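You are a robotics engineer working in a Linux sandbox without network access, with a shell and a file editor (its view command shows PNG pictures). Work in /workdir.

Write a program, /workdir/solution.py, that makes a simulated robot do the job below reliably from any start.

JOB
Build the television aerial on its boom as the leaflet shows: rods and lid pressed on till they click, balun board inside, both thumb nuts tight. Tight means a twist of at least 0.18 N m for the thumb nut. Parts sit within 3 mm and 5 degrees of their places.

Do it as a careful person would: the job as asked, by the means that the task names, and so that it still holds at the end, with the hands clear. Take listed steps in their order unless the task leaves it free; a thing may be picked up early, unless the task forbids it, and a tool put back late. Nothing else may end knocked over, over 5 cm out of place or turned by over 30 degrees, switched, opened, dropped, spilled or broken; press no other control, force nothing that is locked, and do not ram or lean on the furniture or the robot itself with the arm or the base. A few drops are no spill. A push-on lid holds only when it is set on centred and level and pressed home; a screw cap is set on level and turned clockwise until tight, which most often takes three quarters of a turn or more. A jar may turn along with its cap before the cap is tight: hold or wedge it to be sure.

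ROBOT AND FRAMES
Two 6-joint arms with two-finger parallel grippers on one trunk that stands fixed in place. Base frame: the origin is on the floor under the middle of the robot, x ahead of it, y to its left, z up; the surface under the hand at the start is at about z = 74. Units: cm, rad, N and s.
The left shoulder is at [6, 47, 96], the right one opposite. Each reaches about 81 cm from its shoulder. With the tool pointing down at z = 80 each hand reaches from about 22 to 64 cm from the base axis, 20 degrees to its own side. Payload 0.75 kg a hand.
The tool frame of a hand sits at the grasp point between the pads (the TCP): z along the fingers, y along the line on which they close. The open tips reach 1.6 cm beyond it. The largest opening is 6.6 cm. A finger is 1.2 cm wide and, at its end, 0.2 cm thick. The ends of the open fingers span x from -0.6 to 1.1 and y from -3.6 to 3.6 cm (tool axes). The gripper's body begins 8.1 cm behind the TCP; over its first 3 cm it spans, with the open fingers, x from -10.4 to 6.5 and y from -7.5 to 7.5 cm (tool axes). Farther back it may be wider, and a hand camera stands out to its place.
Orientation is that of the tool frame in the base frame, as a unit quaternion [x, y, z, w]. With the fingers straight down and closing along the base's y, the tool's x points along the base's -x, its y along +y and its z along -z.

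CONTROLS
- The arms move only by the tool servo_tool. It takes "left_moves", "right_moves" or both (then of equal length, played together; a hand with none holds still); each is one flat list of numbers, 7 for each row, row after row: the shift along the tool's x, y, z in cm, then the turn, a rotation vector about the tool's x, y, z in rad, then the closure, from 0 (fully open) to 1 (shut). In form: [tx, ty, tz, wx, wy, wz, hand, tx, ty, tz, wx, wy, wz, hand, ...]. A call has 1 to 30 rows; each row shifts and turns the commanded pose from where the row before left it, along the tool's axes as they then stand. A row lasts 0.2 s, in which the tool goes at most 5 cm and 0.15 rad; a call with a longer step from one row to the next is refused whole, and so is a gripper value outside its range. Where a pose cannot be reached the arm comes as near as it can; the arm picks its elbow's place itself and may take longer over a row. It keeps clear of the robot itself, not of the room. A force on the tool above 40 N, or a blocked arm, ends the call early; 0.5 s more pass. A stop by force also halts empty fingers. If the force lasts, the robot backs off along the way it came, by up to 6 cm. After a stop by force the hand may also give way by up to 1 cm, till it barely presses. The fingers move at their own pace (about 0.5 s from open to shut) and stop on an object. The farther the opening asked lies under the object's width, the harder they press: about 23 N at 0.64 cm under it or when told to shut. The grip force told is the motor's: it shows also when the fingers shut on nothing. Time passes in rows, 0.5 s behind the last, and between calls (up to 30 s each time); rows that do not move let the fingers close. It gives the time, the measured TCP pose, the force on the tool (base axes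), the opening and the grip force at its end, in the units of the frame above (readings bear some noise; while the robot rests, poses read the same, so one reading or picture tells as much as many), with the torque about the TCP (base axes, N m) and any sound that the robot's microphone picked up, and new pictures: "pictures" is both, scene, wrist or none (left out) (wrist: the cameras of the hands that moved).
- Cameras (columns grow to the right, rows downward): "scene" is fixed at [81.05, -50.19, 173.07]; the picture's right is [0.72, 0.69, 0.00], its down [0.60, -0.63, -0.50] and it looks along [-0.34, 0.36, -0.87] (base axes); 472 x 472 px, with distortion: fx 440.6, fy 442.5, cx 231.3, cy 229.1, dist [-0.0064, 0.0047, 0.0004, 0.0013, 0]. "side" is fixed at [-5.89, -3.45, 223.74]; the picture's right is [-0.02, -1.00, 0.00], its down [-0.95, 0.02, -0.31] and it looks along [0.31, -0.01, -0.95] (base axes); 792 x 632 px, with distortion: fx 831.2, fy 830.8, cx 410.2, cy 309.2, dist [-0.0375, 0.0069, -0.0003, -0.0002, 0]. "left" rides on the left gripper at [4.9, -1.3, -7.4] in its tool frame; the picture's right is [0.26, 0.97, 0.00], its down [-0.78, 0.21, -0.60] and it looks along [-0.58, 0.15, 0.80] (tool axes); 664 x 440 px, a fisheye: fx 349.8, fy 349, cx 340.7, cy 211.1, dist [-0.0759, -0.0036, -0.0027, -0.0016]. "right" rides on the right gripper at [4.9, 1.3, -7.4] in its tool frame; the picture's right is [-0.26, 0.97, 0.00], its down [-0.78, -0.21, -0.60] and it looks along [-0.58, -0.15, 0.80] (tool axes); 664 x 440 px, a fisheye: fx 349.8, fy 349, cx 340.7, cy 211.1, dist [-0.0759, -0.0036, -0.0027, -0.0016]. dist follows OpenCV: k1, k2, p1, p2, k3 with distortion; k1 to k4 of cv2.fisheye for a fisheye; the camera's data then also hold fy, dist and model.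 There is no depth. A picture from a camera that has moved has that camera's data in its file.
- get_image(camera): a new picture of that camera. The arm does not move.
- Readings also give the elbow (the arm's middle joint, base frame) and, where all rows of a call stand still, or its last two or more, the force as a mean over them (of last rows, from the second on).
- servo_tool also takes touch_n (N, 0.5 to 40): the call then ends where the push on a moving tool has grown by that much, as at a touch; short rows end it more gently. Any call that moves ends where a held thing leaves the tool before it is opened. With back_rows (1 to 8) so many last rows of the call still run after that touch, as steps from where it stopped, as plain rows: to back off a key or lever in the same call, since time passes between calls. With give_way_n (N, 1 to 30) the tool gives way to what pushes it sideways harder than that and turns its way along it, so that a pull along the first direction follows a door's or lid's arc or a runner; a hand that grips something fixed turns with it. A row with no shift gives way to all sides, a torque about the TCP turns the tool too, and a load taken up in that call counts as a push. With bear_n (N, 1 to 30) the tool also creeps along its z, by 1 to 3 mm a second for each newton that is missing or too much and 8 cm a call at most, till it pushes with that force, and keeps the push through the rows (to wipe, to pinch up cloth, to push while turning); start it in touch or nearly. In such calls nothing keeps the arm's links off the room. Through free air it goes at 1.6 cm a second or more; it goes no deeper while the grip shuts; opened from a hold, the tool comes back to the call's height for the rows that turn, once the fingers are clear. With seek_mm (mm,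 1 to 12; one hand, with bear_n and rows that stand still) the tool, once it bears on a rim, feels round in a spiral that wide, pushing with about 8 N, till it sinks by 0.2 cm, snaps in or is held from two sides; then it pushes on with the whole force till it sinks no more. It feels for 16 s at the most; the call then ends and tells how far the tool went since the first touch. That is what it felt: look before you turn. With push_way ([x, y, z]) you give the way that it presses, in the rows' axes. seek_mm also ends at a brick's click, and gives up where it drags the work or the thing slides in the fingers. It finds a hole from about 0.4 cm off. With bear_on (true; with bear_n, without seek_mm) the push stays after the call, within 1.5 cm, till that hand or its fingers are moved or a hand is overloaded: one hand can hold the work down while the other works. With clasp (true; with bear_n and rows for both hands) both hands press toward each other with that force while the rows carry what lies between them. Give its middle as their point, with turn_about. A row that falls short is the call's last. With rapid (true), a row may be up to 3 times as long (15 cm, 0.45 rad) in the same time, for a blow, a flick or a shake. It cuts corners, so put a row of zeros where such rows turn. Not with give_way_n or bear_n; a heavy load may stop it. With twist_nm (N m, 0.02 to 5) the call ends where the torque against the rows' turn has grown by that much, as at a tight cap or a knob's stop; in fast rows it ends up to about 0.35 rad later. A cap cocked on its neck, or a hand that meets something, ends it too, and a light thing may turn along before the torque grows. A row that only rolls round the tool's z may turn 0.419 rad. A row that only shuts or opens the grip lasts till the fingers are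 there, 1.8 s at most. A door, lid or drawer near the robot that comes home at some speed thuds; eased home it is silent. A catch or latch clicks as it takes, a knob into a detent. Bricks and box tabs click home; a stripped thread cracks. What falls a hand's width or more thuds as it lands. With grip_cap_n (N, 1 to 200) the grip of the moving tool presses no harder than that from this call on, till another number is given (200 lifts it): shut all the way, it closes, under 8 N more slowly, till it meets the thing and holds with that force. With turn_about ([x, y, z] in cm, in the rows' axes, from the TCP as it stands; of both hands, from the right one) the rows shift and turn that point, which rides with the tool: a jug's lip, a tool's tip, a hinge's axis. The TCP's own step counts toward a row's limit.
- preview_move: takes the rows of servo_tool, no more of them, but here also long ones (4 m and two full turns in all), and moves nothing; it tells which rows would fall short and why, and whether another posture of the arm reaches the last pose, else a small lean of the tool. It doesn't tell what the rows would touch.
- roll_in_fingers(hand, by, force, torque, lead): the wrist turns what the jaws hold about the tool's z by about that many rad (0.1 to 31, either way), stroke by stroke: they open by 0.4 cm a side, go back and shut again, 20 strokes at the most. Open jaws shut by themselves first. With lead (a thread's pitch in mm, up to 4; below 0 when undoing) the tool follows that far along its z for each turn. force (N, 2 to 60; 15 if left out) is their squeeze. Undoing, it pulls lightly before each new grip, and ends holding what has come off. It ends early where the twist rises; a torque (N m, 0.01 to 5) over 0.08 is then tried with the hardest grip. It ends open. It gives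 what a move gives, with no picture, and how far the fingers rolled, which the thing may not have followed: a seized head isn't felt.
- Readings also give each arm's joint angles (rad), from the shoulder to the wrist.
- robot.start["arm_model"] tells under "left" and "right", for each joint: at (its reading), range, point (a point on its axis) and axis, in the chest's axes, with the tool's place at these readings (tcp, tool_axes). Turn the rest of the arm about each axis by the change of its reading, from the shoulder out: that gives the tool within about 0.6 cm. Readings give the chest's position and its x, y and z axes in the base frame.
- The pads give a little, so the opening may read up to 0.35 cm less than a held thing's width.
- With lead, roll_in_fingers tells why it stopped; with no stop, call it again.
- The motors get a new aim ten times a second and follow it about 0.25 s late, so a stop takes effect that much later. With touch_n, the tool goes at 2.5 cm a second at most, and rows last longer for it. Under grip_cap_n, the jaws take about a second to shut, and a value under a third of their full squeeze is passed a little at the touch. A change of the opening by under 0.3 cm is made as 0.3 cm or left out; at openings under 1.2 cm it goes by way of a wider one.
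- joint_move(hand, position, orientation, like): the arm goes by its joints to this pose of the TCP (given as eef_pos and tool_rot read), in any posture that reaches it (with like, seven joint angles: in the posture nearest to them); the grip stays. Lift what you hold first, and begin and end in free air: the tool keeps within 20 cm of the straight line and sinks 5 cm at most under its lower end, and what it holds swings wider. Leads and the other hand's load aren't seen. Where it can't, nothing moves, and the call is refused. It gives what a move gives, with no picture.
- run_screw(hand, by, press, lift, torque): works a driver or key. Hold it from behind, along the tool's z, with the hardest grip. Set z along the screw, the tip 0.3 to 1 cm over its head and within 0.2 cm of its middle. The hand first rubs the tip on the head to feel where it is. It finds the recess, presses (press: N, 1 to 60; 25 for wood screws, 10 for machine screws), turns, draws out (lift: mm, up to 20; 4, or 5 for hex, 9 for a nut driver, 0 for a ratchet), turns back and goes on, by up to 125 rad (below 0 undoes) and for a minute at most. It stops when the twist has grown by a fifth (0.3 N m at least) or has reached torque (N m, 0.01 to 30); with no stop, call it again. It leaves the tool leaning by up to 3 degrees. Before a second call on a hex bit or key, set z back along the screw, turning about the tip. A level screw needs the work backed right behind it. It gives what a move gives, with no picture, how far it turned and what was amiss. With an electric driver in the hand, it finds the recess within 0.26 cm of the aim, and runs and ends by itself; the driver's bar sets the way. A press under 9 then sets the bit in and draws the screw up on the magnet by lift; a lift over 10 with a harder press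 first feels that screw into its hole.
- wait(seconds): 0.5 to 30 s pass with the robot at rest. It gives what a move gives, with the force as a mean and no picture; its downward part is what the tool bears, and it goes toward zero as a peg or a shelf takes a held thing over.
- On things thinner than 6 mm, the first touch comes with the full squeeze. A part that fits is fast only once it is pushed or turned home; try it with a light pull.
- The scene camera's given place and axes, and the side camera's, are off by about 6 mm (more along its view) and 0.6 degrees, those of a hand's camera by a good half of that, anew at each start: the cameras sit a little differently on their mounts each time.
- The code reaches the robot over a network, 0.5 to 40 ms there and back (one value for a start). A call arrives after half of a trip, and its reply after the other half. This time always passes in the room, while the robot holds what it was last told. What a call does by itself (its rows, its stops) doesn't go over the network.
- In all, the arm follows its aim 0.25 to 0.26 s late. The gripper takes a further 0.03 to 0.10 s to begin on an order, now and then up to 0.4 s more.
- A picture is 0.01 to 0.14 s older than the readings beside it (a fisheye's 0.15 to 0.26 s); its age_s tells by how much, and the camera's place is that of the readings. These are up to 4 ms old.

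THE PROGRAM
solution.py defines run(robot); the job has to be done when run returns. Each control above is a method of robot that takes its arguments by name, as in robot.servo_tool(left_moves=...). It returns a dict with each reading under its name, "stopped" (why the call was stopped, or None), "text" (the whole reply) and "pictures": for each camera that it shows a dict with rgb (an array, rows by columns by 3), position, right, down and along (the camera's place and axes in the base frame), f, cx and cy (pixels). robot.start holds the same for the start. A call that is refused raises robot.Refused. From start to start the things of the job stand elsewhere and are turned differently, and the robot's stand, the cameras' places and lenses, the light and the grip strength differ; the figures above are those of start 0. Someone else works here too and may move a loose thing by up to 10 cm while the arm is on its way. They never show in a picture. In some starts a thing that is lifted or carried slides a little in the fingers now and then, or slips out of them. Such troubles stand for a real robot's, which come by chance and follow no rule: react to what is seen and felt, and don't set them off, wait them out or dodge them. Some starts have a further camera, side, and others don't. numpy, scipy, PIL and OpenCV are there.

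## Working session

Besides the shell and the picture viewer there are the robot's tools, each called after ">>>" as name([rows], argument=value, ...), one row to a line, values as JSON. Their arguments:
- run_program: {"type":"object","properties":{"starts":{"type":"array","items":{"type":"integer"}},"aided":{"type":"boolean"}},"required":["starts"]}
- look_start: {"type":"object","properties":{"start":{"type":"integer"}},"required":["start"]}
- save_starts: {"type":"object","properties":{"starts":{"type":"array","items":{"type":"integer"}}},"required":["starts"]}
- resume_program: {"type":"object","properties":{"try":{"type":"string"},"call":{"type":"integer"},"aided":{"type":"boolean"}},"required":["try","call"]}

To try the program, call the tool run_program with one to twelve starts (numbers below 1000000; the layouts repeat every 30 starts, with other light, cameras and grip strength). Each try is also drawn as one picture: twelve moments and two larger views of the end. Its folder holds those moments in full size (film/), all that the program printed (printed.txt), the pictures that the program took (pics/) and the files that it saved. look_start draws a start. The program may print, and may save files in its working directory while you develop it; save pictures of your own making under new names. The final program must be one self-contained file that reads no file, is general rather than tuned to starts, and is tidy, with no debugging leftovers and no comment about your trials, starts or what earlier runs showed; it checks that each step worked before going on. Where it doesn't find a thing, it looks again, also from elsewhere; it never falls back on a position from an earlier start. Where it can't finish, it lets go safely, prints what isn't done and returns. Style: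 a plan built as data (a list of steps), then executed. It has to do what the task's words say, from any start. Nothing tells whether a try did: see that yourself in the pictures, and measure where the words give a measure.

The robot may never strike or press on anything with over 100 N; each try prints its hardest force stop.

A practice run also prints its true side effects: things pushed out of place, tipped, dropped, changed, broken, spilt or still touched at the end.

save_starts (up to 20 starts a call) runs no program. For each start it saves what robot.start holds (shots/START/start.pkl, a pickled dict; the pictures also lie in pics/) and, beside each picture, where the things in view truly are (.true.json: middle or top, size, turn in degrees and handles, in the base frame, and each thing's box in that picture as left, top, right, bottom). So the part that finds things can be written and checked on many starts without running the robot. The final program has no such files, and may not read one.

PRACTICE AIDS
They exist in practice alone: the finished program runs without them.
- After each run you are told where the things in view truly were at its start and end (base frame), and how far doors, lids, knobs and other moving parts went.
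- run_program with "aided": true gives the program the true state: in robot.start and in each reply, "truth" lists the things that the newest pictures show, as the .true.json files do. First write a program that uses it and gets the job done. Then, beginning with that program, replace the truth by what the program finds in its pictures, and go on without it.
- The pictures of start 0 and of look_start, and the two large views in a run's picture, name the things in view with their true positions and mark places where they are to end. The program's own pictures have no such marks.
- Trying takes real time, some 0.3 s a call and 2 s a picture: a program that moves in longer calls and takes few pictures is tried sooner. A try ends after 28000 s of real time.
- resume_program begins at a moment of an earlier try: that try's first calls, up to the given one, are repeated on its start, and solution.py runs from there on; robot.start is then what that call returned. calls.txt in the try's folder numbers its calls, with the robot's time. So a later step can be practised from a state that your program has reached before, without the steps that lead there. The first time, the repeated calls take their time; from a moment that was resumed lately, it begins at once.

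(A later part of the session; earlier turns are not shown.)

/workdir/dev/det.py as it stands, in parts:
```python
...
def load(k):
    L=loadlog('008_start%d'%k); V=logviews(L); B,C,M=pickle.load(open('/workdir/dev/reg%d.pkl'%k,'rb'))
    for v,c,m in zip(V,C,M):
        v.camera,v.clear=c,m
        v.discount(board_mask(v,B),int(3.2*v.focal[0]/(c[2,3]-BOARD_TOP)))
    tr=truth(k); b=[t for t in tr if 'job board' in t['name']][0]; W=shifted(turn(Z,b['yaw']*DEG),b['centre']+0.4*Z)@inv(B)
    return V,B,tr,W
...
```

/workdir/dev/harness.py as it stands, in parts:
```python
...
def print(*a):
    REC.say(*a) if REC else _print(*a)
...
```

```bash
cd /workdir && export OMP_NUM_THREADS=1 && cat > /tmp/a.py <<'E'
import pickle,sys,numpy as np
np.set_printoptions(suppress=True, linewidth=220, precision=2)
L=pickle.load(open('runs/%s/log.pkl'%sys.argv[1],'rb'))
side=sys.argv[4]
for i in range(int(sys.argv[2]),min(int(sys.argv[3]),len(L))):
    e=L[i]; r=e['r']
    a={k:(len(v)//7 if k.endswith('moves') else v) for k,v in e['args'].items() if k not in('position','orientation','like')}
    print(i,e['call'],a,'t%.0f'%r.get('t',0),r.get(side+'_eef_pos'),r.get(side+'_ft_force'),r.get(side+'_width'),(r.get('stopped') or '')[:60],[k for k in r if 'reach' in k])
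    for t in r.get('truth') or []:
        if len(sys.argv)>5 and sys.argv[5] in t['name']: print('     ',{k:v for k,v in t.items() if k not in('box','size')})
E
python3 /tmp/a.py 028_start82 603 668 right reflector; cat src/f_arm.py
```

```text
603 servo_tool {'right_moves': 1, 'pictures': 'wrist'} t1217 [46.23, -19.43, 89.51] [0.2, 0.1, -1.6] 6.6  []
      {'name': 'reflector grid', 'centre': [49.0, -42.3, 80.2], 'yaw': -90.0, 'tilt': 0, 'foot_top_z': [74.8, 85.7]}
604 servo_tool {'right_moves': 17} t1222 [49.49, -40.3, 90.22] [1.6, 0.2, 1.1] 3.1  []
      {'name': 'reflector grid', 'centre': [49.0, -42.3, 80.2], 'yaw': -90.0, 'tilt': 0, 'foot_top_z': [74.8, 85.7]}
605 servo_tool {'right_moves': 1, 'pictures': 'wrist'} t1223 [49.49, -40.31, 90.2] [1.2, 0.5, 1.8] 3.1  []
      {'name': 'reflector grid', 'centre': [49.0, -42.3, 80.2], 'yaw': -90.0, 'tilt': 0, 'foot_top_z': [74.8, 85.7]}
606 servo_tool {'right_moves': 4} t1226 [49.43, -40.22, 87.98] [0.9, -0.9, 1.0] 3.1  []
      {'name': 'reflector grid', 'centre': [49.0, -42.3, 80.2], 'yaw': -90.0, 'tilt': 0, 'foot_top_z': [74.8, 85.7]}
607 joint_move {'hand': 'right'} t1227 [49.3, -40.22, 87.94] [2.2, -0.2, -0.6] 3.1  []
      {'name': 'reflector grid', 'centre': [49.0, -42.3, 80.2], 'yaw': -90.0, 'tilt': 0, 'foot_top_z': [74.8, 85.7]}
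608 servo_tool {'right_moves': 4} t1228 [49.37, -40.22, 85.88] [1.3, 0.0, 1.1] 3.1  []
      {'name': 'reflector grid', 'centre': [49.0, -42.3, 80.2], 'yaw': -90.0, 'tilt': 0, 'foot_top_z': [74.8, 85.7]}
609 joint_move {'hand': 'right'} t1229 [49.32, -40.17, 85.83] [0.7, 0.2, -0.6] 3.1  []
      {'name': 'reflector grid', 'centre': [49.0, -42.3, 80.2], 'yaw': -90.0, 'tilt': 0, 'foot_top_z': [74.8, 85.7]}
610 joint_move {'hand': 'right'} t1230 [49.27, -40.18, 85.86] [0.0, -0.7, -1.4] 3.1  []
      {'name': 'reflector grid', 'centre': [49.0, -42.3, 80.2], 'yaw': -90.0, 'tilt': 0, 'foot_top_z': [74.8, 85.7]}
611 servo_tool {'right_moves': 1, 'grip_cap_n': 200} t1230 [49.23, -40.16, 85.87] [0.1, 0.6, 0.5] 1.74  []
      {'name': 'reflector grid', 'centre': [49.0, -42.3, 80.3], 'yaw': -90.0, 'tilt': 1, 'foot_top_z': [74.8, 85.8]}
612 servo_tool {'right_moves': 12} t1233 [48.85, -32.92, 100.69] [0.9, 0.5, -0.7] 0.0 stopped in row 7 (right hand): the held thing left the tool; []
      {'name': 'reflector grid', 'centre': [49.3, -38.4, 81.2], 'yaw': -82.0, 'tilt': 26, 'foot_top_z': [74.4, 88.1]}
613 servo_tool {'right_moves': 1} t1234 [48.87, -32.93, 100.69] [-0.1, 0.1, 0.6] 3.19  []
      {'name': 'reflector grid', 'centre': [49.3, -38.4, 81.2], 'yaw': -82.0, 'tilt': 26, 'foot_top_z': [74.4, 88.1]}
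614 servo_tool {'right_moves': 4} t1236 [48.85, -32.93, 103.37] [-4.6, -1.9, -2.0] 3.19  []
      {'name': 'reflector grid', 'centre': [49.3, -38.4, 81.2], 'yaw': -82.0, 'tilt': 26, 'foot_top_z': [74.4, 88.1]}
615 joint_move {'hand': 'right'} t1236 [48.78, -32.93, 103.38] [-1.9, -1.0, -1.3] 3.19  []
      {'name': 'reflector grid', 'centre': [49.3, -38.4, 81.2], 'yaw': -82.0, 'tilt': 26, 'foot_top_z': [74.4, 88.1]}
616 servo_tool {'right_moves': 7} t1238 [48.89, -35.2, 95.11] [0.4, 1.1, 1.0] 6.6  []
      {'name': 'reflector grid', 'centre': [49.3, -38.4, 81.2], 'yaw': -82.0, 'tilt': 26, 'foot_top_z': [74.4, 88.1]}
617 servo_tool {'right_moves': 1, 'pictures': 'wrist'} t1239 [48.89, -35.2, 95.09] [0.0, 0.4, 1.1] 6.6  []
      {'name': 'reflector grid', 'centre': [49.3, -38.4, 81.2], 'yaw': -82.0, 'tilt': 26, 'foot_top_z': [74.4, 88.1]}
618 servo_tool {'right_moves': 19} t1244 [47.85, -32.6, 95.04] [3.8, 1.6, -0.1] 6.6  []
      {'name': 'reflector grid', 'centre': [49.3, -38.4, 81.2], 'yaw': -82.0, 'tilt': 26, 'foot_top_z': [74.4, 88.1]}
619 servo_tool {'right_moves': 1, 'pictures': 'wrist'} t1244 [47.88, -32.59, 95.05] [4.2, 0.8, -1.1] 6.6  []
      {'name': 'reflector grid', 'centre': [49.3, -38.4, 81.2], 'yaw': -82.0, 'tilt': 26, 'foot_top_z': [74.4, 88.1]}
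620 servo_tool {'right_moves': 30} t1256 [47.96, -35.19, 93.12] [0.9, 1.0, 1.5] 3.1  []
      {'name': 'reflector grid', 'centre': [49.3, -38.4, 81.2], 'yaw': -82.0, 'tilt': 26, 'foot_top_z': [74.4, 88.1]}
621 servo_tool {'right_moves': 11} t1258 [48.26, -35.94, 89.6] [1.5, 0.1, 1.3] 3.1  []
      {'name': 'reflector grid', 'centre': [49.3, -38.4, 81.2], 'yaw': -82.0, 'tilt': 26, 'foot_top_z': [74.4, 88.1]}
622 servo_tool {'right_moves': 1, 'pictures': 'wrist'} t1259 [48.25, -35.94, 89.56] [0.8, 0.9, 1.0] 3.1  []
      {'name': 'reflector grid', 'centre': [49.3, -38.4, 81.2], 'yaw': -82.0, 'tilt': 26, 'foot_top_z': [74.4, 88.1]}
623 servo_tool {'right_moves': 28} t1268 [49.75, -36.27, 90.09] [-4.7, -0.8, -0.5] 3.1  []
      {'name': 'reflector grid', 'centre': [49.3, -38.4, 81.2], 'yaw': -82.0, 'tilt': 26, 'foot_top_z': [74.4, 88.1]}
624 servo_tool {'right_moves': 1, 'pictures': 'wrist'} t1269 [49.81, -36.25, 90.13] [-5.5, -1.1, 0.9] 3.1  []
      {'name': 'reflector grid', 'centre': [49.3, -38.4, 81.2], 'yaw': -82.0, 'tilt': 26, 'foot_top_z': [74.4, 88.1]}
625 servo_tool {'right_moves': 4} t1274 [49.49, -36.09, 87.79] [1.4, -0.6, 1.0] 3.1  []
      {'name': 'reflector grid', 'centre': [49.3, -38.4, 81.2], 'yaw': -82.0, 'tilt': 26, 'foot_top_z': [74.4, 88.1]}
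626 servo_tool {'right_moves': 4} t1275 [49.58, -35.7, 85.91] [0.2, -0.3, 1.4] 3.1  []
      {'name': 'reflector grid', 'centre': [49.6, -37.0, 78.2], 'yaw': -118.0, 'tilt': 89, 'foot_top_z': [74.7, 81.7]}
627 joint_move {'hand': 'right'} t1276 [49.68, -36.17, 85.75] [1.8, 0.4, 0.9] 3.1  []
      {'name': 'reflector grid', 'centre': [49.7, -36.9, 78.1], 'yaw': 107.0, 'tilt': 90, 'foot_top_z': [74.8, 81.5]}
628 servo_tool {'right_moves': 1, 'grip_cap_n': 200} t1276 [49.62, -36.2, 85.69] [2.9, 1.0, -0.7] 0.0  []
      {'name': 'reflector grid', 'centre': [49.7, -36.9, 78.1], 'yaw': 107.0, 'tilt': 90, 'foot_top_z': [74.8, 81.5]}
629 servo_tool {'right_moves': 1} t1278 [49.62, -36.2, 85.69] [0.9, -0.6, -0.7] 3.1  []
      {'name': 'reflector grid', 'centre': [49.7, -36.9, 78.1], 'yaw': 107.0, 'tilt': 90, 'foot_top_z': [74.8, 81.5]}
630 servo_tool {'right_moves': 4} t1279 [49.57, -36.2, 88.19] [-0.4, 0.0, -2.6] 3.1  []
      {'name': 'reflector grid', 'centre': [49.7, -36.9, 78.1], 'yaw': 107.0, 'tilt': 90, 'foot_top_z': [74.8, 81.5]}
631 servo_tool {'right_moves': 28} t1286 [48.84, -36.25, 90.17] [-3.7, -0.7, 0.2] 3.1  []
      {'name': 'reflector grid', 'centre': [49.7, -36.9, 78.1], 'yaw': 107.0, 'tilt': 90, 'foot_top_z': [74.8, 81.5]}
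632 servo_tool {'right_moves': 1, 'pictures': 'wrist'} t1286 [48.87, -36.24, 90.17] [-2.5, -0.4, 0.0] 3.1  []
      {'name': 'reflector grid', 'centre': [49.7, -36.9, 78.1], 'yaw': 107.0, 'tilt': 90, 'foot_top_z': [74.8, 81.5]}
633 servo_tool {'right_moves': 25} t1295 [49.08, -36.99, 95.06] [-4.1, -1.3, 0.3] 6.6  []
      {'name': 'reflector grid', 'centre': [49.7, -36.9, 78.1], 'yaw': 107.0, 'tilt': 90, 'foot_top_z': [74.8, 81.5]}
634 servo_tool {'right_moves': 1, 'pictures': 'wrist'} t1296 [49.09, -36.99, 95.07] [-3.8, -1.6, -0.9] 6.6  []
      {'name': 'reflector grid', 'centre': [49.7, -36.9, 78.1], 'yaw': 107.0, 'tilt': 90, 'foot_top_z': [74.8, 81.5]}
635 servo_tool {'right_moves': 19} t1300 [47.85, -34.64, 95.0] [5.3, 1.1, -1.0] 6.6  []
      {'name': 'reflector grid', 'centre': [49.7, -36.9, 78.1], 'yaw': 107.0, 'tilt': 90, 'foot_top_z': [74.8, 81.5]}
636 servo_tool {'right_moves': 1, 'pictures': 'wrist'} t1301 [47.84, -34.64, 95.0] [5.2, 1.0, -0.1] 6.6  []
      {'name': 'reflector grid', 'centre': [49.7, -36.9, 78.1], 'yaw': 107.0, 'tilt': 90, 'foot_top_z': [74.8, 81.5]}
637 servo_tool {'right_moves': 30} t1312 [50.26, -40.5, 82.25] [-3.8, 1.1, 0.5] 3.89  []
      {'name': 'reflector grid', 'centre': [49.7, -36.9, 78.1], 'yaw': 107.0, 'tilt': 90, 'foot_top_z': [74.8, 81.5]}
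638 servo_tool {'right_moves': 2} t1313 [50.45, -40.4, 81.0] [-3.5, 0.2, 2.2] 3.89  []
      {'name': 'reflector grid', 'centre': [49.7, -36.9, 78.1], 'yaw': 107.0, 'tilt': 90, 'foot_top_z': [74.8, 81.5]}
639 servo_tool {'right_moves': 1, 'pictures': 'wrist'} t1314 [50.49, -40.41, 80.98] [-4.3, 0.7, 2.1] 3.89  []
      {'name': 'reflector grid', 'centre': [49.7, -36.9, 78.1], 'yaw': 107.0, 'tilt': 90, 'foot_top_z': [74.8, 81.5]}
640 servo_tool {'right_moves': 4} t1318 [50.31, -38.99, 79.22] [0.1, -1.1, 1.5] 3.89  []
      {'name': 'reflector grid', 'centre': [49.7, -36.9, 78.1], 'yaw': 107.0, 'tilt': 90, 'foot_top_z': [74.8, 81.5]}
641 joint_move {'hand': 'right'} t1318 [50.15, -38.94, 79.25] [2.3, -0.6, -0.5] 3.89  []
      {'name': 'reflector grid', 'centre': [49.7, -36.9, 78.1], 'yaw': 107.0, 'tilt': 90, 'foot_top_z': [74.8, 81.5]}
642 joint_move {'hand': 'right'} t1319 [50.14, -38.94, 79.25] [1.7, 0.6, -0.4] 3.89  []
      {'name': 'reflector grid', 'centre': [49.7, -36.9, 78.1], 'yaw': 107.0, 'tilt': 90, 'foot_top_z': [74.8, 81.5]}
643 servo_tool {'right_moves': 4} t1321 [49.86, -37.71, 77.65] [1.3, -0.9, 1.1] 3.89  []
      {'name': 'reflector grid', 'centre': [49.7, -36.9, 78.1], 'yaw': 107.0, 'tilt': 90, 'foot_top_z': [74.8, 81.5]}
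644 joint_move {'hand': 'right'} t1321 [49.92, -37.69, 77.53] [3.7, -0.6, -1.3] 3.89  []
      {'name': 'reflector grid', 'centre': [49.7, -36.9, 78.1], 'yaw': 107.0, 'tilt': 90, 'foot_top_z': [74.8, 81.5]}
645 joint_move {'hand': 'right'} t1322 [49.82, -37.67, 77.54] [0.8, -0.1, -1.1] 3.89  []
      {'name': 'reflector grid', 'centre': [49.7, -36.9, 78.1], 'yaw': 107.0, 'tilt': 90, 'foot_top_z': [74.8, 81.5]}
646 servo_tool {'right_moves': 1, 'grip_cap_n': 200} t1323 [49.84, -37.63, 77.56] [3.0, -0.1, 0.1] 2.55  []
      {'name': 'reflector grid', 'centre': [49.6, -36.9, 78.2], 'yaw': -33.0, 'tilt': 90, 'foot_top_z': [74.8, 81.5]}
647 servo_tool {'right_moves': 30} t1330 [44.82, -46.13, 89.76] [2.8, -0.7, -3.4] 2.55  []
      {'name': 'reflector grid', 'centre': [45.1, -47.0, 89.0], 'yaw': -89.0, 'tilt': 153, 'foot_top_z': [78.5, 99.5]}
648 servo_tool {'right_moves': 9} t1332 [45.29, -42.52, 82.07] [-3.1, 0.3, 1.0] 2.55  []
      {'name': 'reflector grid', 'centre': [44.8, -43.2, 81.1], 'yaw': -120.0, 'tilt': 179, 'foot_top_z': [75.4, 86.8]}
649 servo_tool {'right_moves': 1, 'pictures': 'wrist'} t1333 [45.34, -42.53, 82.07] [-2.5, 0.4, 1.5] 2.55  []
      {'name': 'reflector grid', 'centre': [44.8, -43.3, 81.1], 'yaw': -120.0, 'tilt': 179, 'foot_top_z': [75.4, 86.8]}
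650 servo_tool {'right_moves': 4} t1336 [45.67, -42.53, 81.13] [-11.0, -1.5, 17.6] 2.55  []
      {'name': 'reflector grid', 'centre': [45.1, -43.2, 80.3], 'yaw': -120.0, 'tilt': 179, 'foot_top_z': [74.7, 85.8]}
651 joint_move {'hand': 'right'} t1336 [45.71, -42.52, 81.13] [-6.7, -0.2, 15.9] 2.55  []
      {'name': 'reflector grid', 'centre': [45.2, -43.2, 80.3], 'yaw': -120.0, 'tilt': 179, 'foot_top_z': [74.7, 85.8]}
652 joint_move {'hand': 'right'} t1337 [45.72, -42.53, 81.13] [-6.3, 0.3, 17.8] 2.55  []
      {'name': 'reflector grid', 'centre': [45.2, -43.2, 80.3], 'yaw': -120.0, 'tilt': 179, 'foot_top_z': [74.7, 85.8]}
653 servo_tool {'right_moves': 1, 'pictures': 'wrist'} t1338 [45.74, -42.53, 81.13] [-7.1, 0.2, 17.0] 2.55  []
      {'name': 'reflector grid', 'centre': [45.2, -43.2, 80.3], 'yaw': -120.0, 'tilt': 179, 'foot_top_z': [74.7, 85.8]}
654 servo_tool {'right_moves': 10} t1342 [46.0, -43.09, 82.16] [-4.5, 1.0, 1.1] 2.55  []
      {'name': 'reflector grid', 'centre': [46.1, -43.9, 81.2], 'yaw': -75.0, 'tilt': 179, 'foot_top_z': [75.7, 86.7]}
655 servo_tool {'right_moves': 1, 'pictures': 'wrist'} t1342 [46.05, -43.14, 82.11] [-1.9, 0.8, 0.0] 2.55  []
      {'name': 'reflector grid', 'centre': [46.1, -43.9, 81.2], 'yaw': -75.0, 'tilt': 179, 'foot_top_z': [75.7, 86.7]}
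656 servo_tool {'right_moves': 4} t1345 [46.22, -43.13, 81.11] [-8.8, -2.7, 14.0] 2.55  []
      {'name': 'reflector grid', 'centre': [46.3, -43.9, 80.2], 'yaw': -75.0, 'tilt': 179, 'foot_top_z': [74.6, 85.8]}
657 joint_move {'hand': 'right'} t1346 [46.26, -43.11, 81.11] [-7.1, -2.6, 13.1] 2.55  []
      {'name': 'reflector grid', 'centre': [46.3, -43.9, 80.2], 'yaw': -75.0, 'tilt': 179, 'foot_top_z': [74.7, 85.8]}
658 joint_move {'hand': 'right'} t1346 [46.31, -43.12, 81.12] [-5.9, -2.0, 15.7] 2.55  []
      {'name': 'reflector grid', 'centre': [46.4, -43.8, 80.2], 'yaw': -75.0, 'tilt': 179, 'foot_top_z': [74.7, 85.7]}
659 servo_tool {'right_moves': 1, 'pictures': 'wrist'} t1347 [46.33, -43.11, 81.12] [-7.2, -1.6, 15.6] 2.55  []
      {'name': 'reflector grid', 'centre': [46.4, -43.8, 80.2], 'yaw': -75.0, 'tilt': 179, 'foot_top_z': [74.7, 85.7]}
660 servo_tool {'right_moves': 4} t1350 [45.9, -42.99, 81.73] [2.4, -1.0, -1.6] 2.55  []
      {'name': 'reflector grid', 'centre': [46.0, -43.8, 80.8], 'yaw': -75.0, 'tilt': 179, 'foot_top_z': [75.3, 86.3]}
661 servo_tool {'right_moves': 1, 'pictures': 'wrist'} t1350 [45.88, -42.98, 81.69] [2.1, -0.8, -0.4] 2.55  []
      {'name': 'reflector grid', 'centre': [46.0, -43.7, 80.8], 'yaw': -75.0, 'tilt': 179, 'foot_top_z': [75.2, 86.3]}
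662 servo_tool {'right_moves': 4} t1352 [45.99, -43.09, 81.09] [-13.1, -2.8, 20.1] 2.55  []
      {'name': 'reflector grid', 'centre': [46.0, -43.8, 80.2], 'yaw': -75.0, 'tilt': 178, 'foot_top_z': [74.5, 85.8]}
663 joint_move {'hand': 'right'} t1353 [46.05, -43.06, 81.09] [-6.2, -3.9, 17.6] 2.55  []
      {'name': 'reflector grid', 'centre': [46.1, -43.8, 80.2], 'yaw': -75.0, 'tilt': 178, 'foot_top_z': [74.6, 85.8]}
664 joint_move {'hand': 'right'} t1354 [46.1, -43.04, 81.09] [-7.6, -3.7, 17.1] 2.55  []
      {'name': 'reflector grid', 'centre': [46.1, -43.8, 80.2], 'yaw': -75.0, 'tilt': 178, 'foot_top_z': [74.6, 85.8]}
665 servo_tool {'right_moves': 9, 'touch_n': 10} t1364 [46.4, -43.05, 81.11] [1.5, 0.1, 3.3] 2.55 stopped in row 5 (right hand): the force on the tool changed []
      {'name': 'reflector grid', 'centre': [46.5, -43.8, 80.2], 'yaw': -75.0, 'tilt': 178, 'foot_top_z': [74.6, 85.8]}
666 servo_tool {'right_moves': 1} t1366 [46.4, -43.04, 81.12] [-0.6, 0.6, -0.5] 6.56  []
      {'name': 'reflector grid', 'centre': [46.4, -43.5, 80.2], 'yaw': -75.0, 'tilt': 180, 'foot_top_z': [74.8, 85.7]}
667 servo_tool {'right_moves': 4} t1367 [46.58, -44.95, 82.4] [0.2, 1.0, -1.5] 6.56  []
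      {'name': 'reflector grid', 'centre': [46.4, -43.5, 80.2], 'yaw': -75.0, 'tilt': 180, 'foot_top_z': [74.8, 85.7]}


# ---------------------------------------------------------------------- arms

UPPER_ARM, FOREARM, HAND_LENGTH = np.array([6.0, 0, 30]), 30.0, 19.97
JOINT_LOW = np.array([-2.0, -1.5, 0.5, -2.9, 0.25, -2.95])
JOINT_HIGH = np.array([2.0, 1.2, 2.9, 2.9, 2.12, 2.95])

# An arm's errors: its stand (shift, turn), its joints' zeros, their give under load, its camera's seat,
# and a rest at the tool that only holds near the present posture.
STAND, ZEROS, GIVE, SEAT, DRIFT = (slice(6 * k, 6 * k + 6) for k in range(5))
ERROR_SPREAD = np.r_[1.5, 1.5, 0.7, np.r_[0.5, 0.5, 1.0, 1.5, 1.5, 1.5, 4, 4, 4, 0, 0.1, 0.2, 0.6, 0.6, 0] * DEG,
                     0.2, 0.2, 0.4, np.full(3, 0.25 * DEG), np.full(3, 0.09), np.full(3, 0.18 * DEG)]
# A joint rests off its command by its sag (rad for each N m) and by friction against the way that it came (rad, and
# more for each N m); a joint that has been moved scatters about that place.
SAG, FRICTION = 1e-3 * np.array([0, 3.05, 3.0, 10, 11, 0]), 1e-3 * np.array([4.4, 0.5, 6, 1.5, 1.5, 3])
BINDING, SCATTER = 1e-3 * np.array([0, 1.7, 0, 0, 0, 0]), 1e-3 * np.array([1.3, 2, 2, 0, 0, 0])
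COMPLIANCE = 1e-3 * np.array([3.5, 3.8, 3.5, 11, 11.5, 0])
LEVERS = np.array([50.0, 50, 35, 20, 20, 10])
FULL_SPEED = 4.4


def postures_between(a, b, step):
    """From after a up to b, so that the hand goes about so many cm from one to the next."""
    return np.linspace(a, b, int(norm((b - a) * LEVERS) / step) + 2)[1:]


class Kinematics:
    """An arm's joints and poses, as it reads them and as they truly are."""

    def __init__(self, start, side):
        self.side, self.sign = side, -1 if side == 'left' else 1
        self.shoulder = np.add(start['chest position'], start['arm_model'][side]['point'][1])
        self.mount = inv(self.read_pose(start)) @ camera_pose(start['pictures'][side])
        self.error, self.doubt = np.zeros(len(ERROR_SPREAD)), np.diag(ERROR_SPREAD ** 2)

    def read_pose(self, reply):
        return pose(reply[self.side + '_eef_pos'], Rotation.from_quat(reply[self.side + '_tool_rot']).as_matrix())

    def links(self, q):
        """The frames after each joint; the last one lies at the grasp point."""
        q = np.moveaxis(q, -1, 0)
        moves = [(self.shoulder, self.sign * Z), (0 * Z, Y), (UPPER_ARM, Y), (FOREARM * Z, self.sign * Z),
                 (0 * Z, Y), (HAND_LENGTH * Z, self.sign * Z)]
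        return list(itertools.accumulate((shifted(turn(axis, a), p) for (p, axis), a in zip(moves, q)), np.matmul))

    def forward(self, q):
        return self.links(q)[-1]

    def inverse(self, T):
        """The joints for a pose, elbow up; NaN where it lies out of reach."""
        wrist = T[..., :3, 3] - HAND_LENGTH * T[..., :3, 2] - self.shoulder
        heading, out, up = np.arctan2(wrist[..., 1], wrist[..., 0]), norm(wrist[..., :2]), wrist[..., 2]
        length, crook, far = norm(UPPER_ARM), np.arctan2(UPPER_ARM[0], UPPER_ARM[2]), norm(wrist)
        cosine = (length ** 2 + far ** 2 - FOREARM ** 2) / (2 * length * far)
        upper = np.arctan2(out, up) - np.arccos(np.minimum(cosine, 1))
        fore = np.arctan2(out - length * np.sin(upper), up - length * np.cos(upper))
        M = (turn(Y, -fore) @ turn(Z, -heading) @ T)[..., :3, :3]
        q = np.stack([self.sign * heading, upper - crook, fore - upper + crook,
                      self.sign * np.arctan2(M[..., 1, 2], M[..., 0, 2]), np.arccos(np.clip(M[..., 2, 2], -1, 1)),
                      self.sign * np.arctan2(M[..., 2, 1], -M[..., 2, 0])], axis=-1)
        return np.where(cosine[..., None] > 1, np.nan, q)

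    @staticmethod
    def loads(q):
        """Roughly, the torque of the arm's own weight on each joint (N m)."""
        _, upper, elbow, roll, pitch, _ = np.moveaxis(q, -1, 0)
        out, up = np.sin(upper + elbow), np.cos(upper + elbow)
        at_elbow = 3.4 * out + 0.66 * (out * np.cos(pitch) + up * np.sin(pitch) * np.cos(roll))
        at_roll = -0.66 * out * np.sin(pitch) * np.sin(roll)
        at_pitch = 0.66 * (up * np.sin(pitch) + out * np.cos(pitch) * np.cos(roll))
        return np.stack([0 * out, at_elbow + 6.2 * np.sin(upper + 0.2), at_elbow, at_roll, at_pitch, 0 * out], axis=-1)

    def stand(self, error):
        return pose(self.shoulder) @ exp6(error[..., STAND]) @ pose(-self.shoulder)

    def tool_at(self, q, error=None):
        """Where the tool truly is when the joints read q."""
        e = self.error if error is None else error
        return self.stand(e) @ self.forward(q + e[..., ZEROS] + e[..., GIVE] * self.loads(q)) @ exp6(e[..., DRIFT])

    def camera_at(self, q, error=None):
        e = self.error if error is None else error
        return self.tool_at(q, e) @ self.mount @ exp6(e[..., SEAT])

    def joints_for(self, T):
        """The readings at which the tool truly is at T; NaN where that is beyond a joint's range."""
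        true = self.inverse(inv(self.stand(self.error)) @ T @ inv(exp6(self.error[DRIFT])))
        q = true - self.error[ZEROS]
        q = q - self.error[GIVE] * self.loads(q)
        fits = ((q > JOINT_LOW) & (q < JOINT_HIGH)).all(-1, keepdims=True)
        return np.where(fits, q, np.nan)

    def camera_slope(self, q):
        """How the camera's pose changes with each of the errors."""
        nudged = self.camera_at(q, self.error + 1e-4 * np.eye(len(self.error)))
        return log6(inv(self.camera_at(q)) @ nudged).T / 1e-4

    def learn(self, slope, expected, seen, left):
        """Kalman step: a pose with this slope and expected covariance was seen off by so much, with what is left."""
        gain = self.doubt @ slope.T @ np.linalg.inv(expected)
        self.error = self.error + gain @ seen
        self.doubt = self.doubt - gain @ (expected - left) @ gain.T

    def forget(self, travel):
        """Lets the local rest fade as the arm moves on."""
        keep = np.ones(len(self.error))
        keep[DRIFT] = np.exp(-0.1 - travel / 25)
        self.error = self.error * keep
        self.doubt = self.doubt * np.outer(keep, keep) + np.diag((1 - keep ** 2) * ERROR_SPREAD ** 2)

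    @property
    def seat(self):
        """The camera's pose in the tool's frame."""
        return self.mount @ exp6(self.error[SEAT])


class Arm(Kinematics):
    """Moves an arm whose joints trail their command by friction."""

    def __init__(self, robot, side):
        super().__init__(robot.start, side)
        self.robot, self.closure, self.bias = robot, 0.0, np.zeros(6)
        self.in_step = self.clicked = self.popped = False
        self.take(robot.start)
        self.command = self.q.copy()

    def take(self, reply):
        def own(name):
            return np.array(reply[f'{self.side}_{name}'])

        self.q = 0.6 * np.delete(own('joint angles'), 2) + 0.4 * self.inverse(self.read_pose(reply))
        self.reply, self.width, self.force, self.torque = reply, own('width'), own('ft_force'), own('wrist_torque')
        self.twist = abs(self.torque @ self.read_pose(reply)[:3, 2])
        heard = str(reply.get('heard'))
        self.clicked |= 'snap' in heard or 'click' in heard
        self.popped |= 'pop' in heard
        return reply

    @property
    def tool(self):
        return self.tool_at(self.q)

    def trail(self, q, way):
        """How far the joints rest from their command after moving this way."""
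        loads = self.loads(q)
        return SAG * loads - way * (FRICTION + BINDING * np.abs(loads)) + self.bias

    def lose_step(self):
        """Notes that the robot has moved the command on its own."""
        self.command, self.in_step = self.q - self.trail(self.q, 0), False

    def reset_command(self, command):
        """Sets the command anew, to a posture close by; that also clears the drift that rows of steps leave in it."""
        T = self.forward(command)
        try:
            reply = self.robot.joint_move(hand=self.side, position=T[:3, 3].tolist(), like=np.insert(self.q, 2, 0).tolist(),
                                          orientation=Rotation.from_matrix(T[:3, :3]).as_quat().tolist())
        except self.robot.Refused:
            return self.play([command])
        self.command, self.in_step = command, True
        if self.take(reply)['stopped']:
            self.lose_step()
        return self.in_step

    def regain_step(self):
        """Where the command is not known, sets it to where the arm rests; the hand must be in free air."""
        if not self.in_step:
            self.reset_command(self.q - self.trail(self.q, 0))

    def servo(self, steps, **options):
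        rows = np.column_stack([steps, np.full(len(steps), self.closure)])
        return self.take(self.robot.servo_tool(**{self.side + '_moves': rows.ravel().tolist()}, **options))

    def stand_still(self, rows=1, **options):
        return self.servo(np.zeros((rows, 6)), **options)

    def set_opening(self, width, **options):
        self.closure = float(np.clip(1 - width / OPENING, 0, 1))
        return self.stand_still(**options)

    def roll(self, by, pace=0.4, **options):
        """Turns the last joint alone, about the tool's z; False where a stop came first."""
        rows = int(abs(by) / pace) + 1
        if self.servo(np.tile(np.r_[0, 0, 0, Z * by / rows], (rows, 1)), **options)['stopped']:
            self.lose_step()
            return False
        self.command = self.command + np.r_[0, 0, 0, Z * by * self.sign]
        return True

    def play(self, commands, **options):
        """Sends the command through these postures, in steps no longer than a row may be."""
        knots = np.vstack([self.command, commands])
        far, turned = gap(self.forward(knots[:-1]), self.forward(knots[1:]))
        parts = np.maximum(np.ceil(np.maximum(far / 4.85, turned / 0.143)), 1).astype(int)
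        poses = self.forward(np.vstack([knots[:1]] + [np.linspace(a, b, n + 1)[1:] for a, b, n in zip(knots, knots[1:], parts)]))
        steps = log6(inv(poses[:-1]) @ poses[1:])
        for first in range(0, len(steps), 30):
            reply = self.servo(steps[first:first + 30], **options)
            if reply['stopped'] or 'out of reach' in reply['text']:
                self.lose_step()
                return False
        self.command = knots[-1]
        return True

    def follow(self, postures, speed=FULL_SPEED, slack=0.03, **options):
        """Goes through the postures, easing in and out, with the command ahead of each joint by its friction.

        The speed, in cm a row, is a number or a function of the postures. The waist is left at ease, so that it does not
        creep, where it would move the hand by less than the slack."""
        knots = np.vstack([self.q, postures])
        fine = np.vstack([knots[:1]] + [postures_between(a, b, 2.5) for a, b in zip(knots, knots[1:])])
        far, turned = gap(self.forward(fine[:-1]), self.forward(fine[1:]))
        if callable(speed):
            gone = np.cumsum(far + 10 * turned)
            speed = (speed(fine[1:]) + 0.5 * np.abs(gone - gone[:, None])).min(1)
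        along = np.r_[0, np.cumsum(np.maximum(far / speed, turned / np.minimum(speed / 15, 0.13)) + 1e-9)]
        rows = np.arange(int(np.ceil(along[-1] + (2 if along[-1] > 1 else 0))))
        pace = np.minimum(np.minimum((rows + 1) / 2, (rows[::-1] + 0.5) / 2), 1)
        path = np.column_stack([np.interp(np.cumsum(pace) / pace.sum() * along[-1], along, joint) for joint in fine.T])
        driven, way, commands = np.ptp(knots, axis=0) * LEVERS > np.r_[slack, np.full(5, 0.03)], np.zeros(6), []
        for a, b in zip(np.vstack([self.q, path]), path):
            way = np.where(driven & (np.abs(b - a) > 1e-6), np.sign(b - a), way)
            commands.append(np.where(way, b - self.trail(b, way), np.r_[self.q[0], self.command[1:]]))
        travel = norm(np.ptp(knots, axis=0) * LEVERS)
        self.forget(travel)
        self.bias = self.bias * np.exp(-travel / 30)
        return self.play(commands, **options)

    def line(self, T, speed=1.2, **options):
        """Takes the tool straight to T."""
        steps = max(1, int(gap(self.tool, T)[0] / 1.5))
        postures = self.joints_for(blend(self.tool, T, np.arange(1, steps + 1) / steps))
        return not np.isnan(postures).any() and self.follow(postures, speed, **options)

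    def press(self, T, force, point, rows=2):
        """Leans on the work with this force, straight down at a point of the tool, which is at T."""
        goal = self.joints_for(T)
        heights = carry(self.forward(goal + 1e-4 * np.eye(7, 6)), point)[:, 2]
        levers = (heights[:6] - heights[6]) / 1e-4 / 100
        sinking = self.joints_for(raised(T, -0.1)) - goal
        way = np.sign(sinking) * (np.abs(sinking) * LEVERS > 0.03)
        command = goal - self.trail(goal, way) - COMPLIANCE * levers * force
        return not np.isnan(command).any() and self.play(np.vstack([np.linspace(self.command, command, rows + 1)[1:], command, command]))

    def settle(self, T, within=0.12, tries=3, point=FINGERTIP, upright=1.0):
        """Nudges as few of the heavy joints as will do, till a point of the tool rests where it would with the tool at T.

        An error in height counts by the weight upright."""
        def miss(q):
            tool = self.tool_at(q)
            return np.concatenate([(carry(tool, point) - carry(T, point)) * [1, 1, upright],
                                   9 * rotvec(tool[..., :3, :3] @ T[:3, :3].T)], axis=-1)

        for _ in range(tries):
            off, options = miss(self.q), []
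            if norm(off) < within:
                break
            for heavy in itertools.product([0, 1], repeat=3):
                slope = (miss(self.q + 1e-4 * np.diag(heavy + (1, 1, 1))) - off).T / 1e-4
                nudge = -np.linalg.solve(slope.T @ slope + np.eye(6), slope.T @ off)
                options.append((np.sum((off + slope @ nudge) ** 2) + np.sum((slope * SCATTER) ** 2), nudge))
            nudge = min(options, key=lambda option: option[0])[1]
            goal, way = self.q + nudge, np.sign(nudge) * (np.abs(nudge) > 5e-4)
            if not self.reset_command(goal - self.trail(goal, way)):
                return False
            self.bias = self.bias + 0.25 * np.clip(self.q - goal, -0.008, 0.008)
        return norm(miss(self.q)) < 4 * within
```

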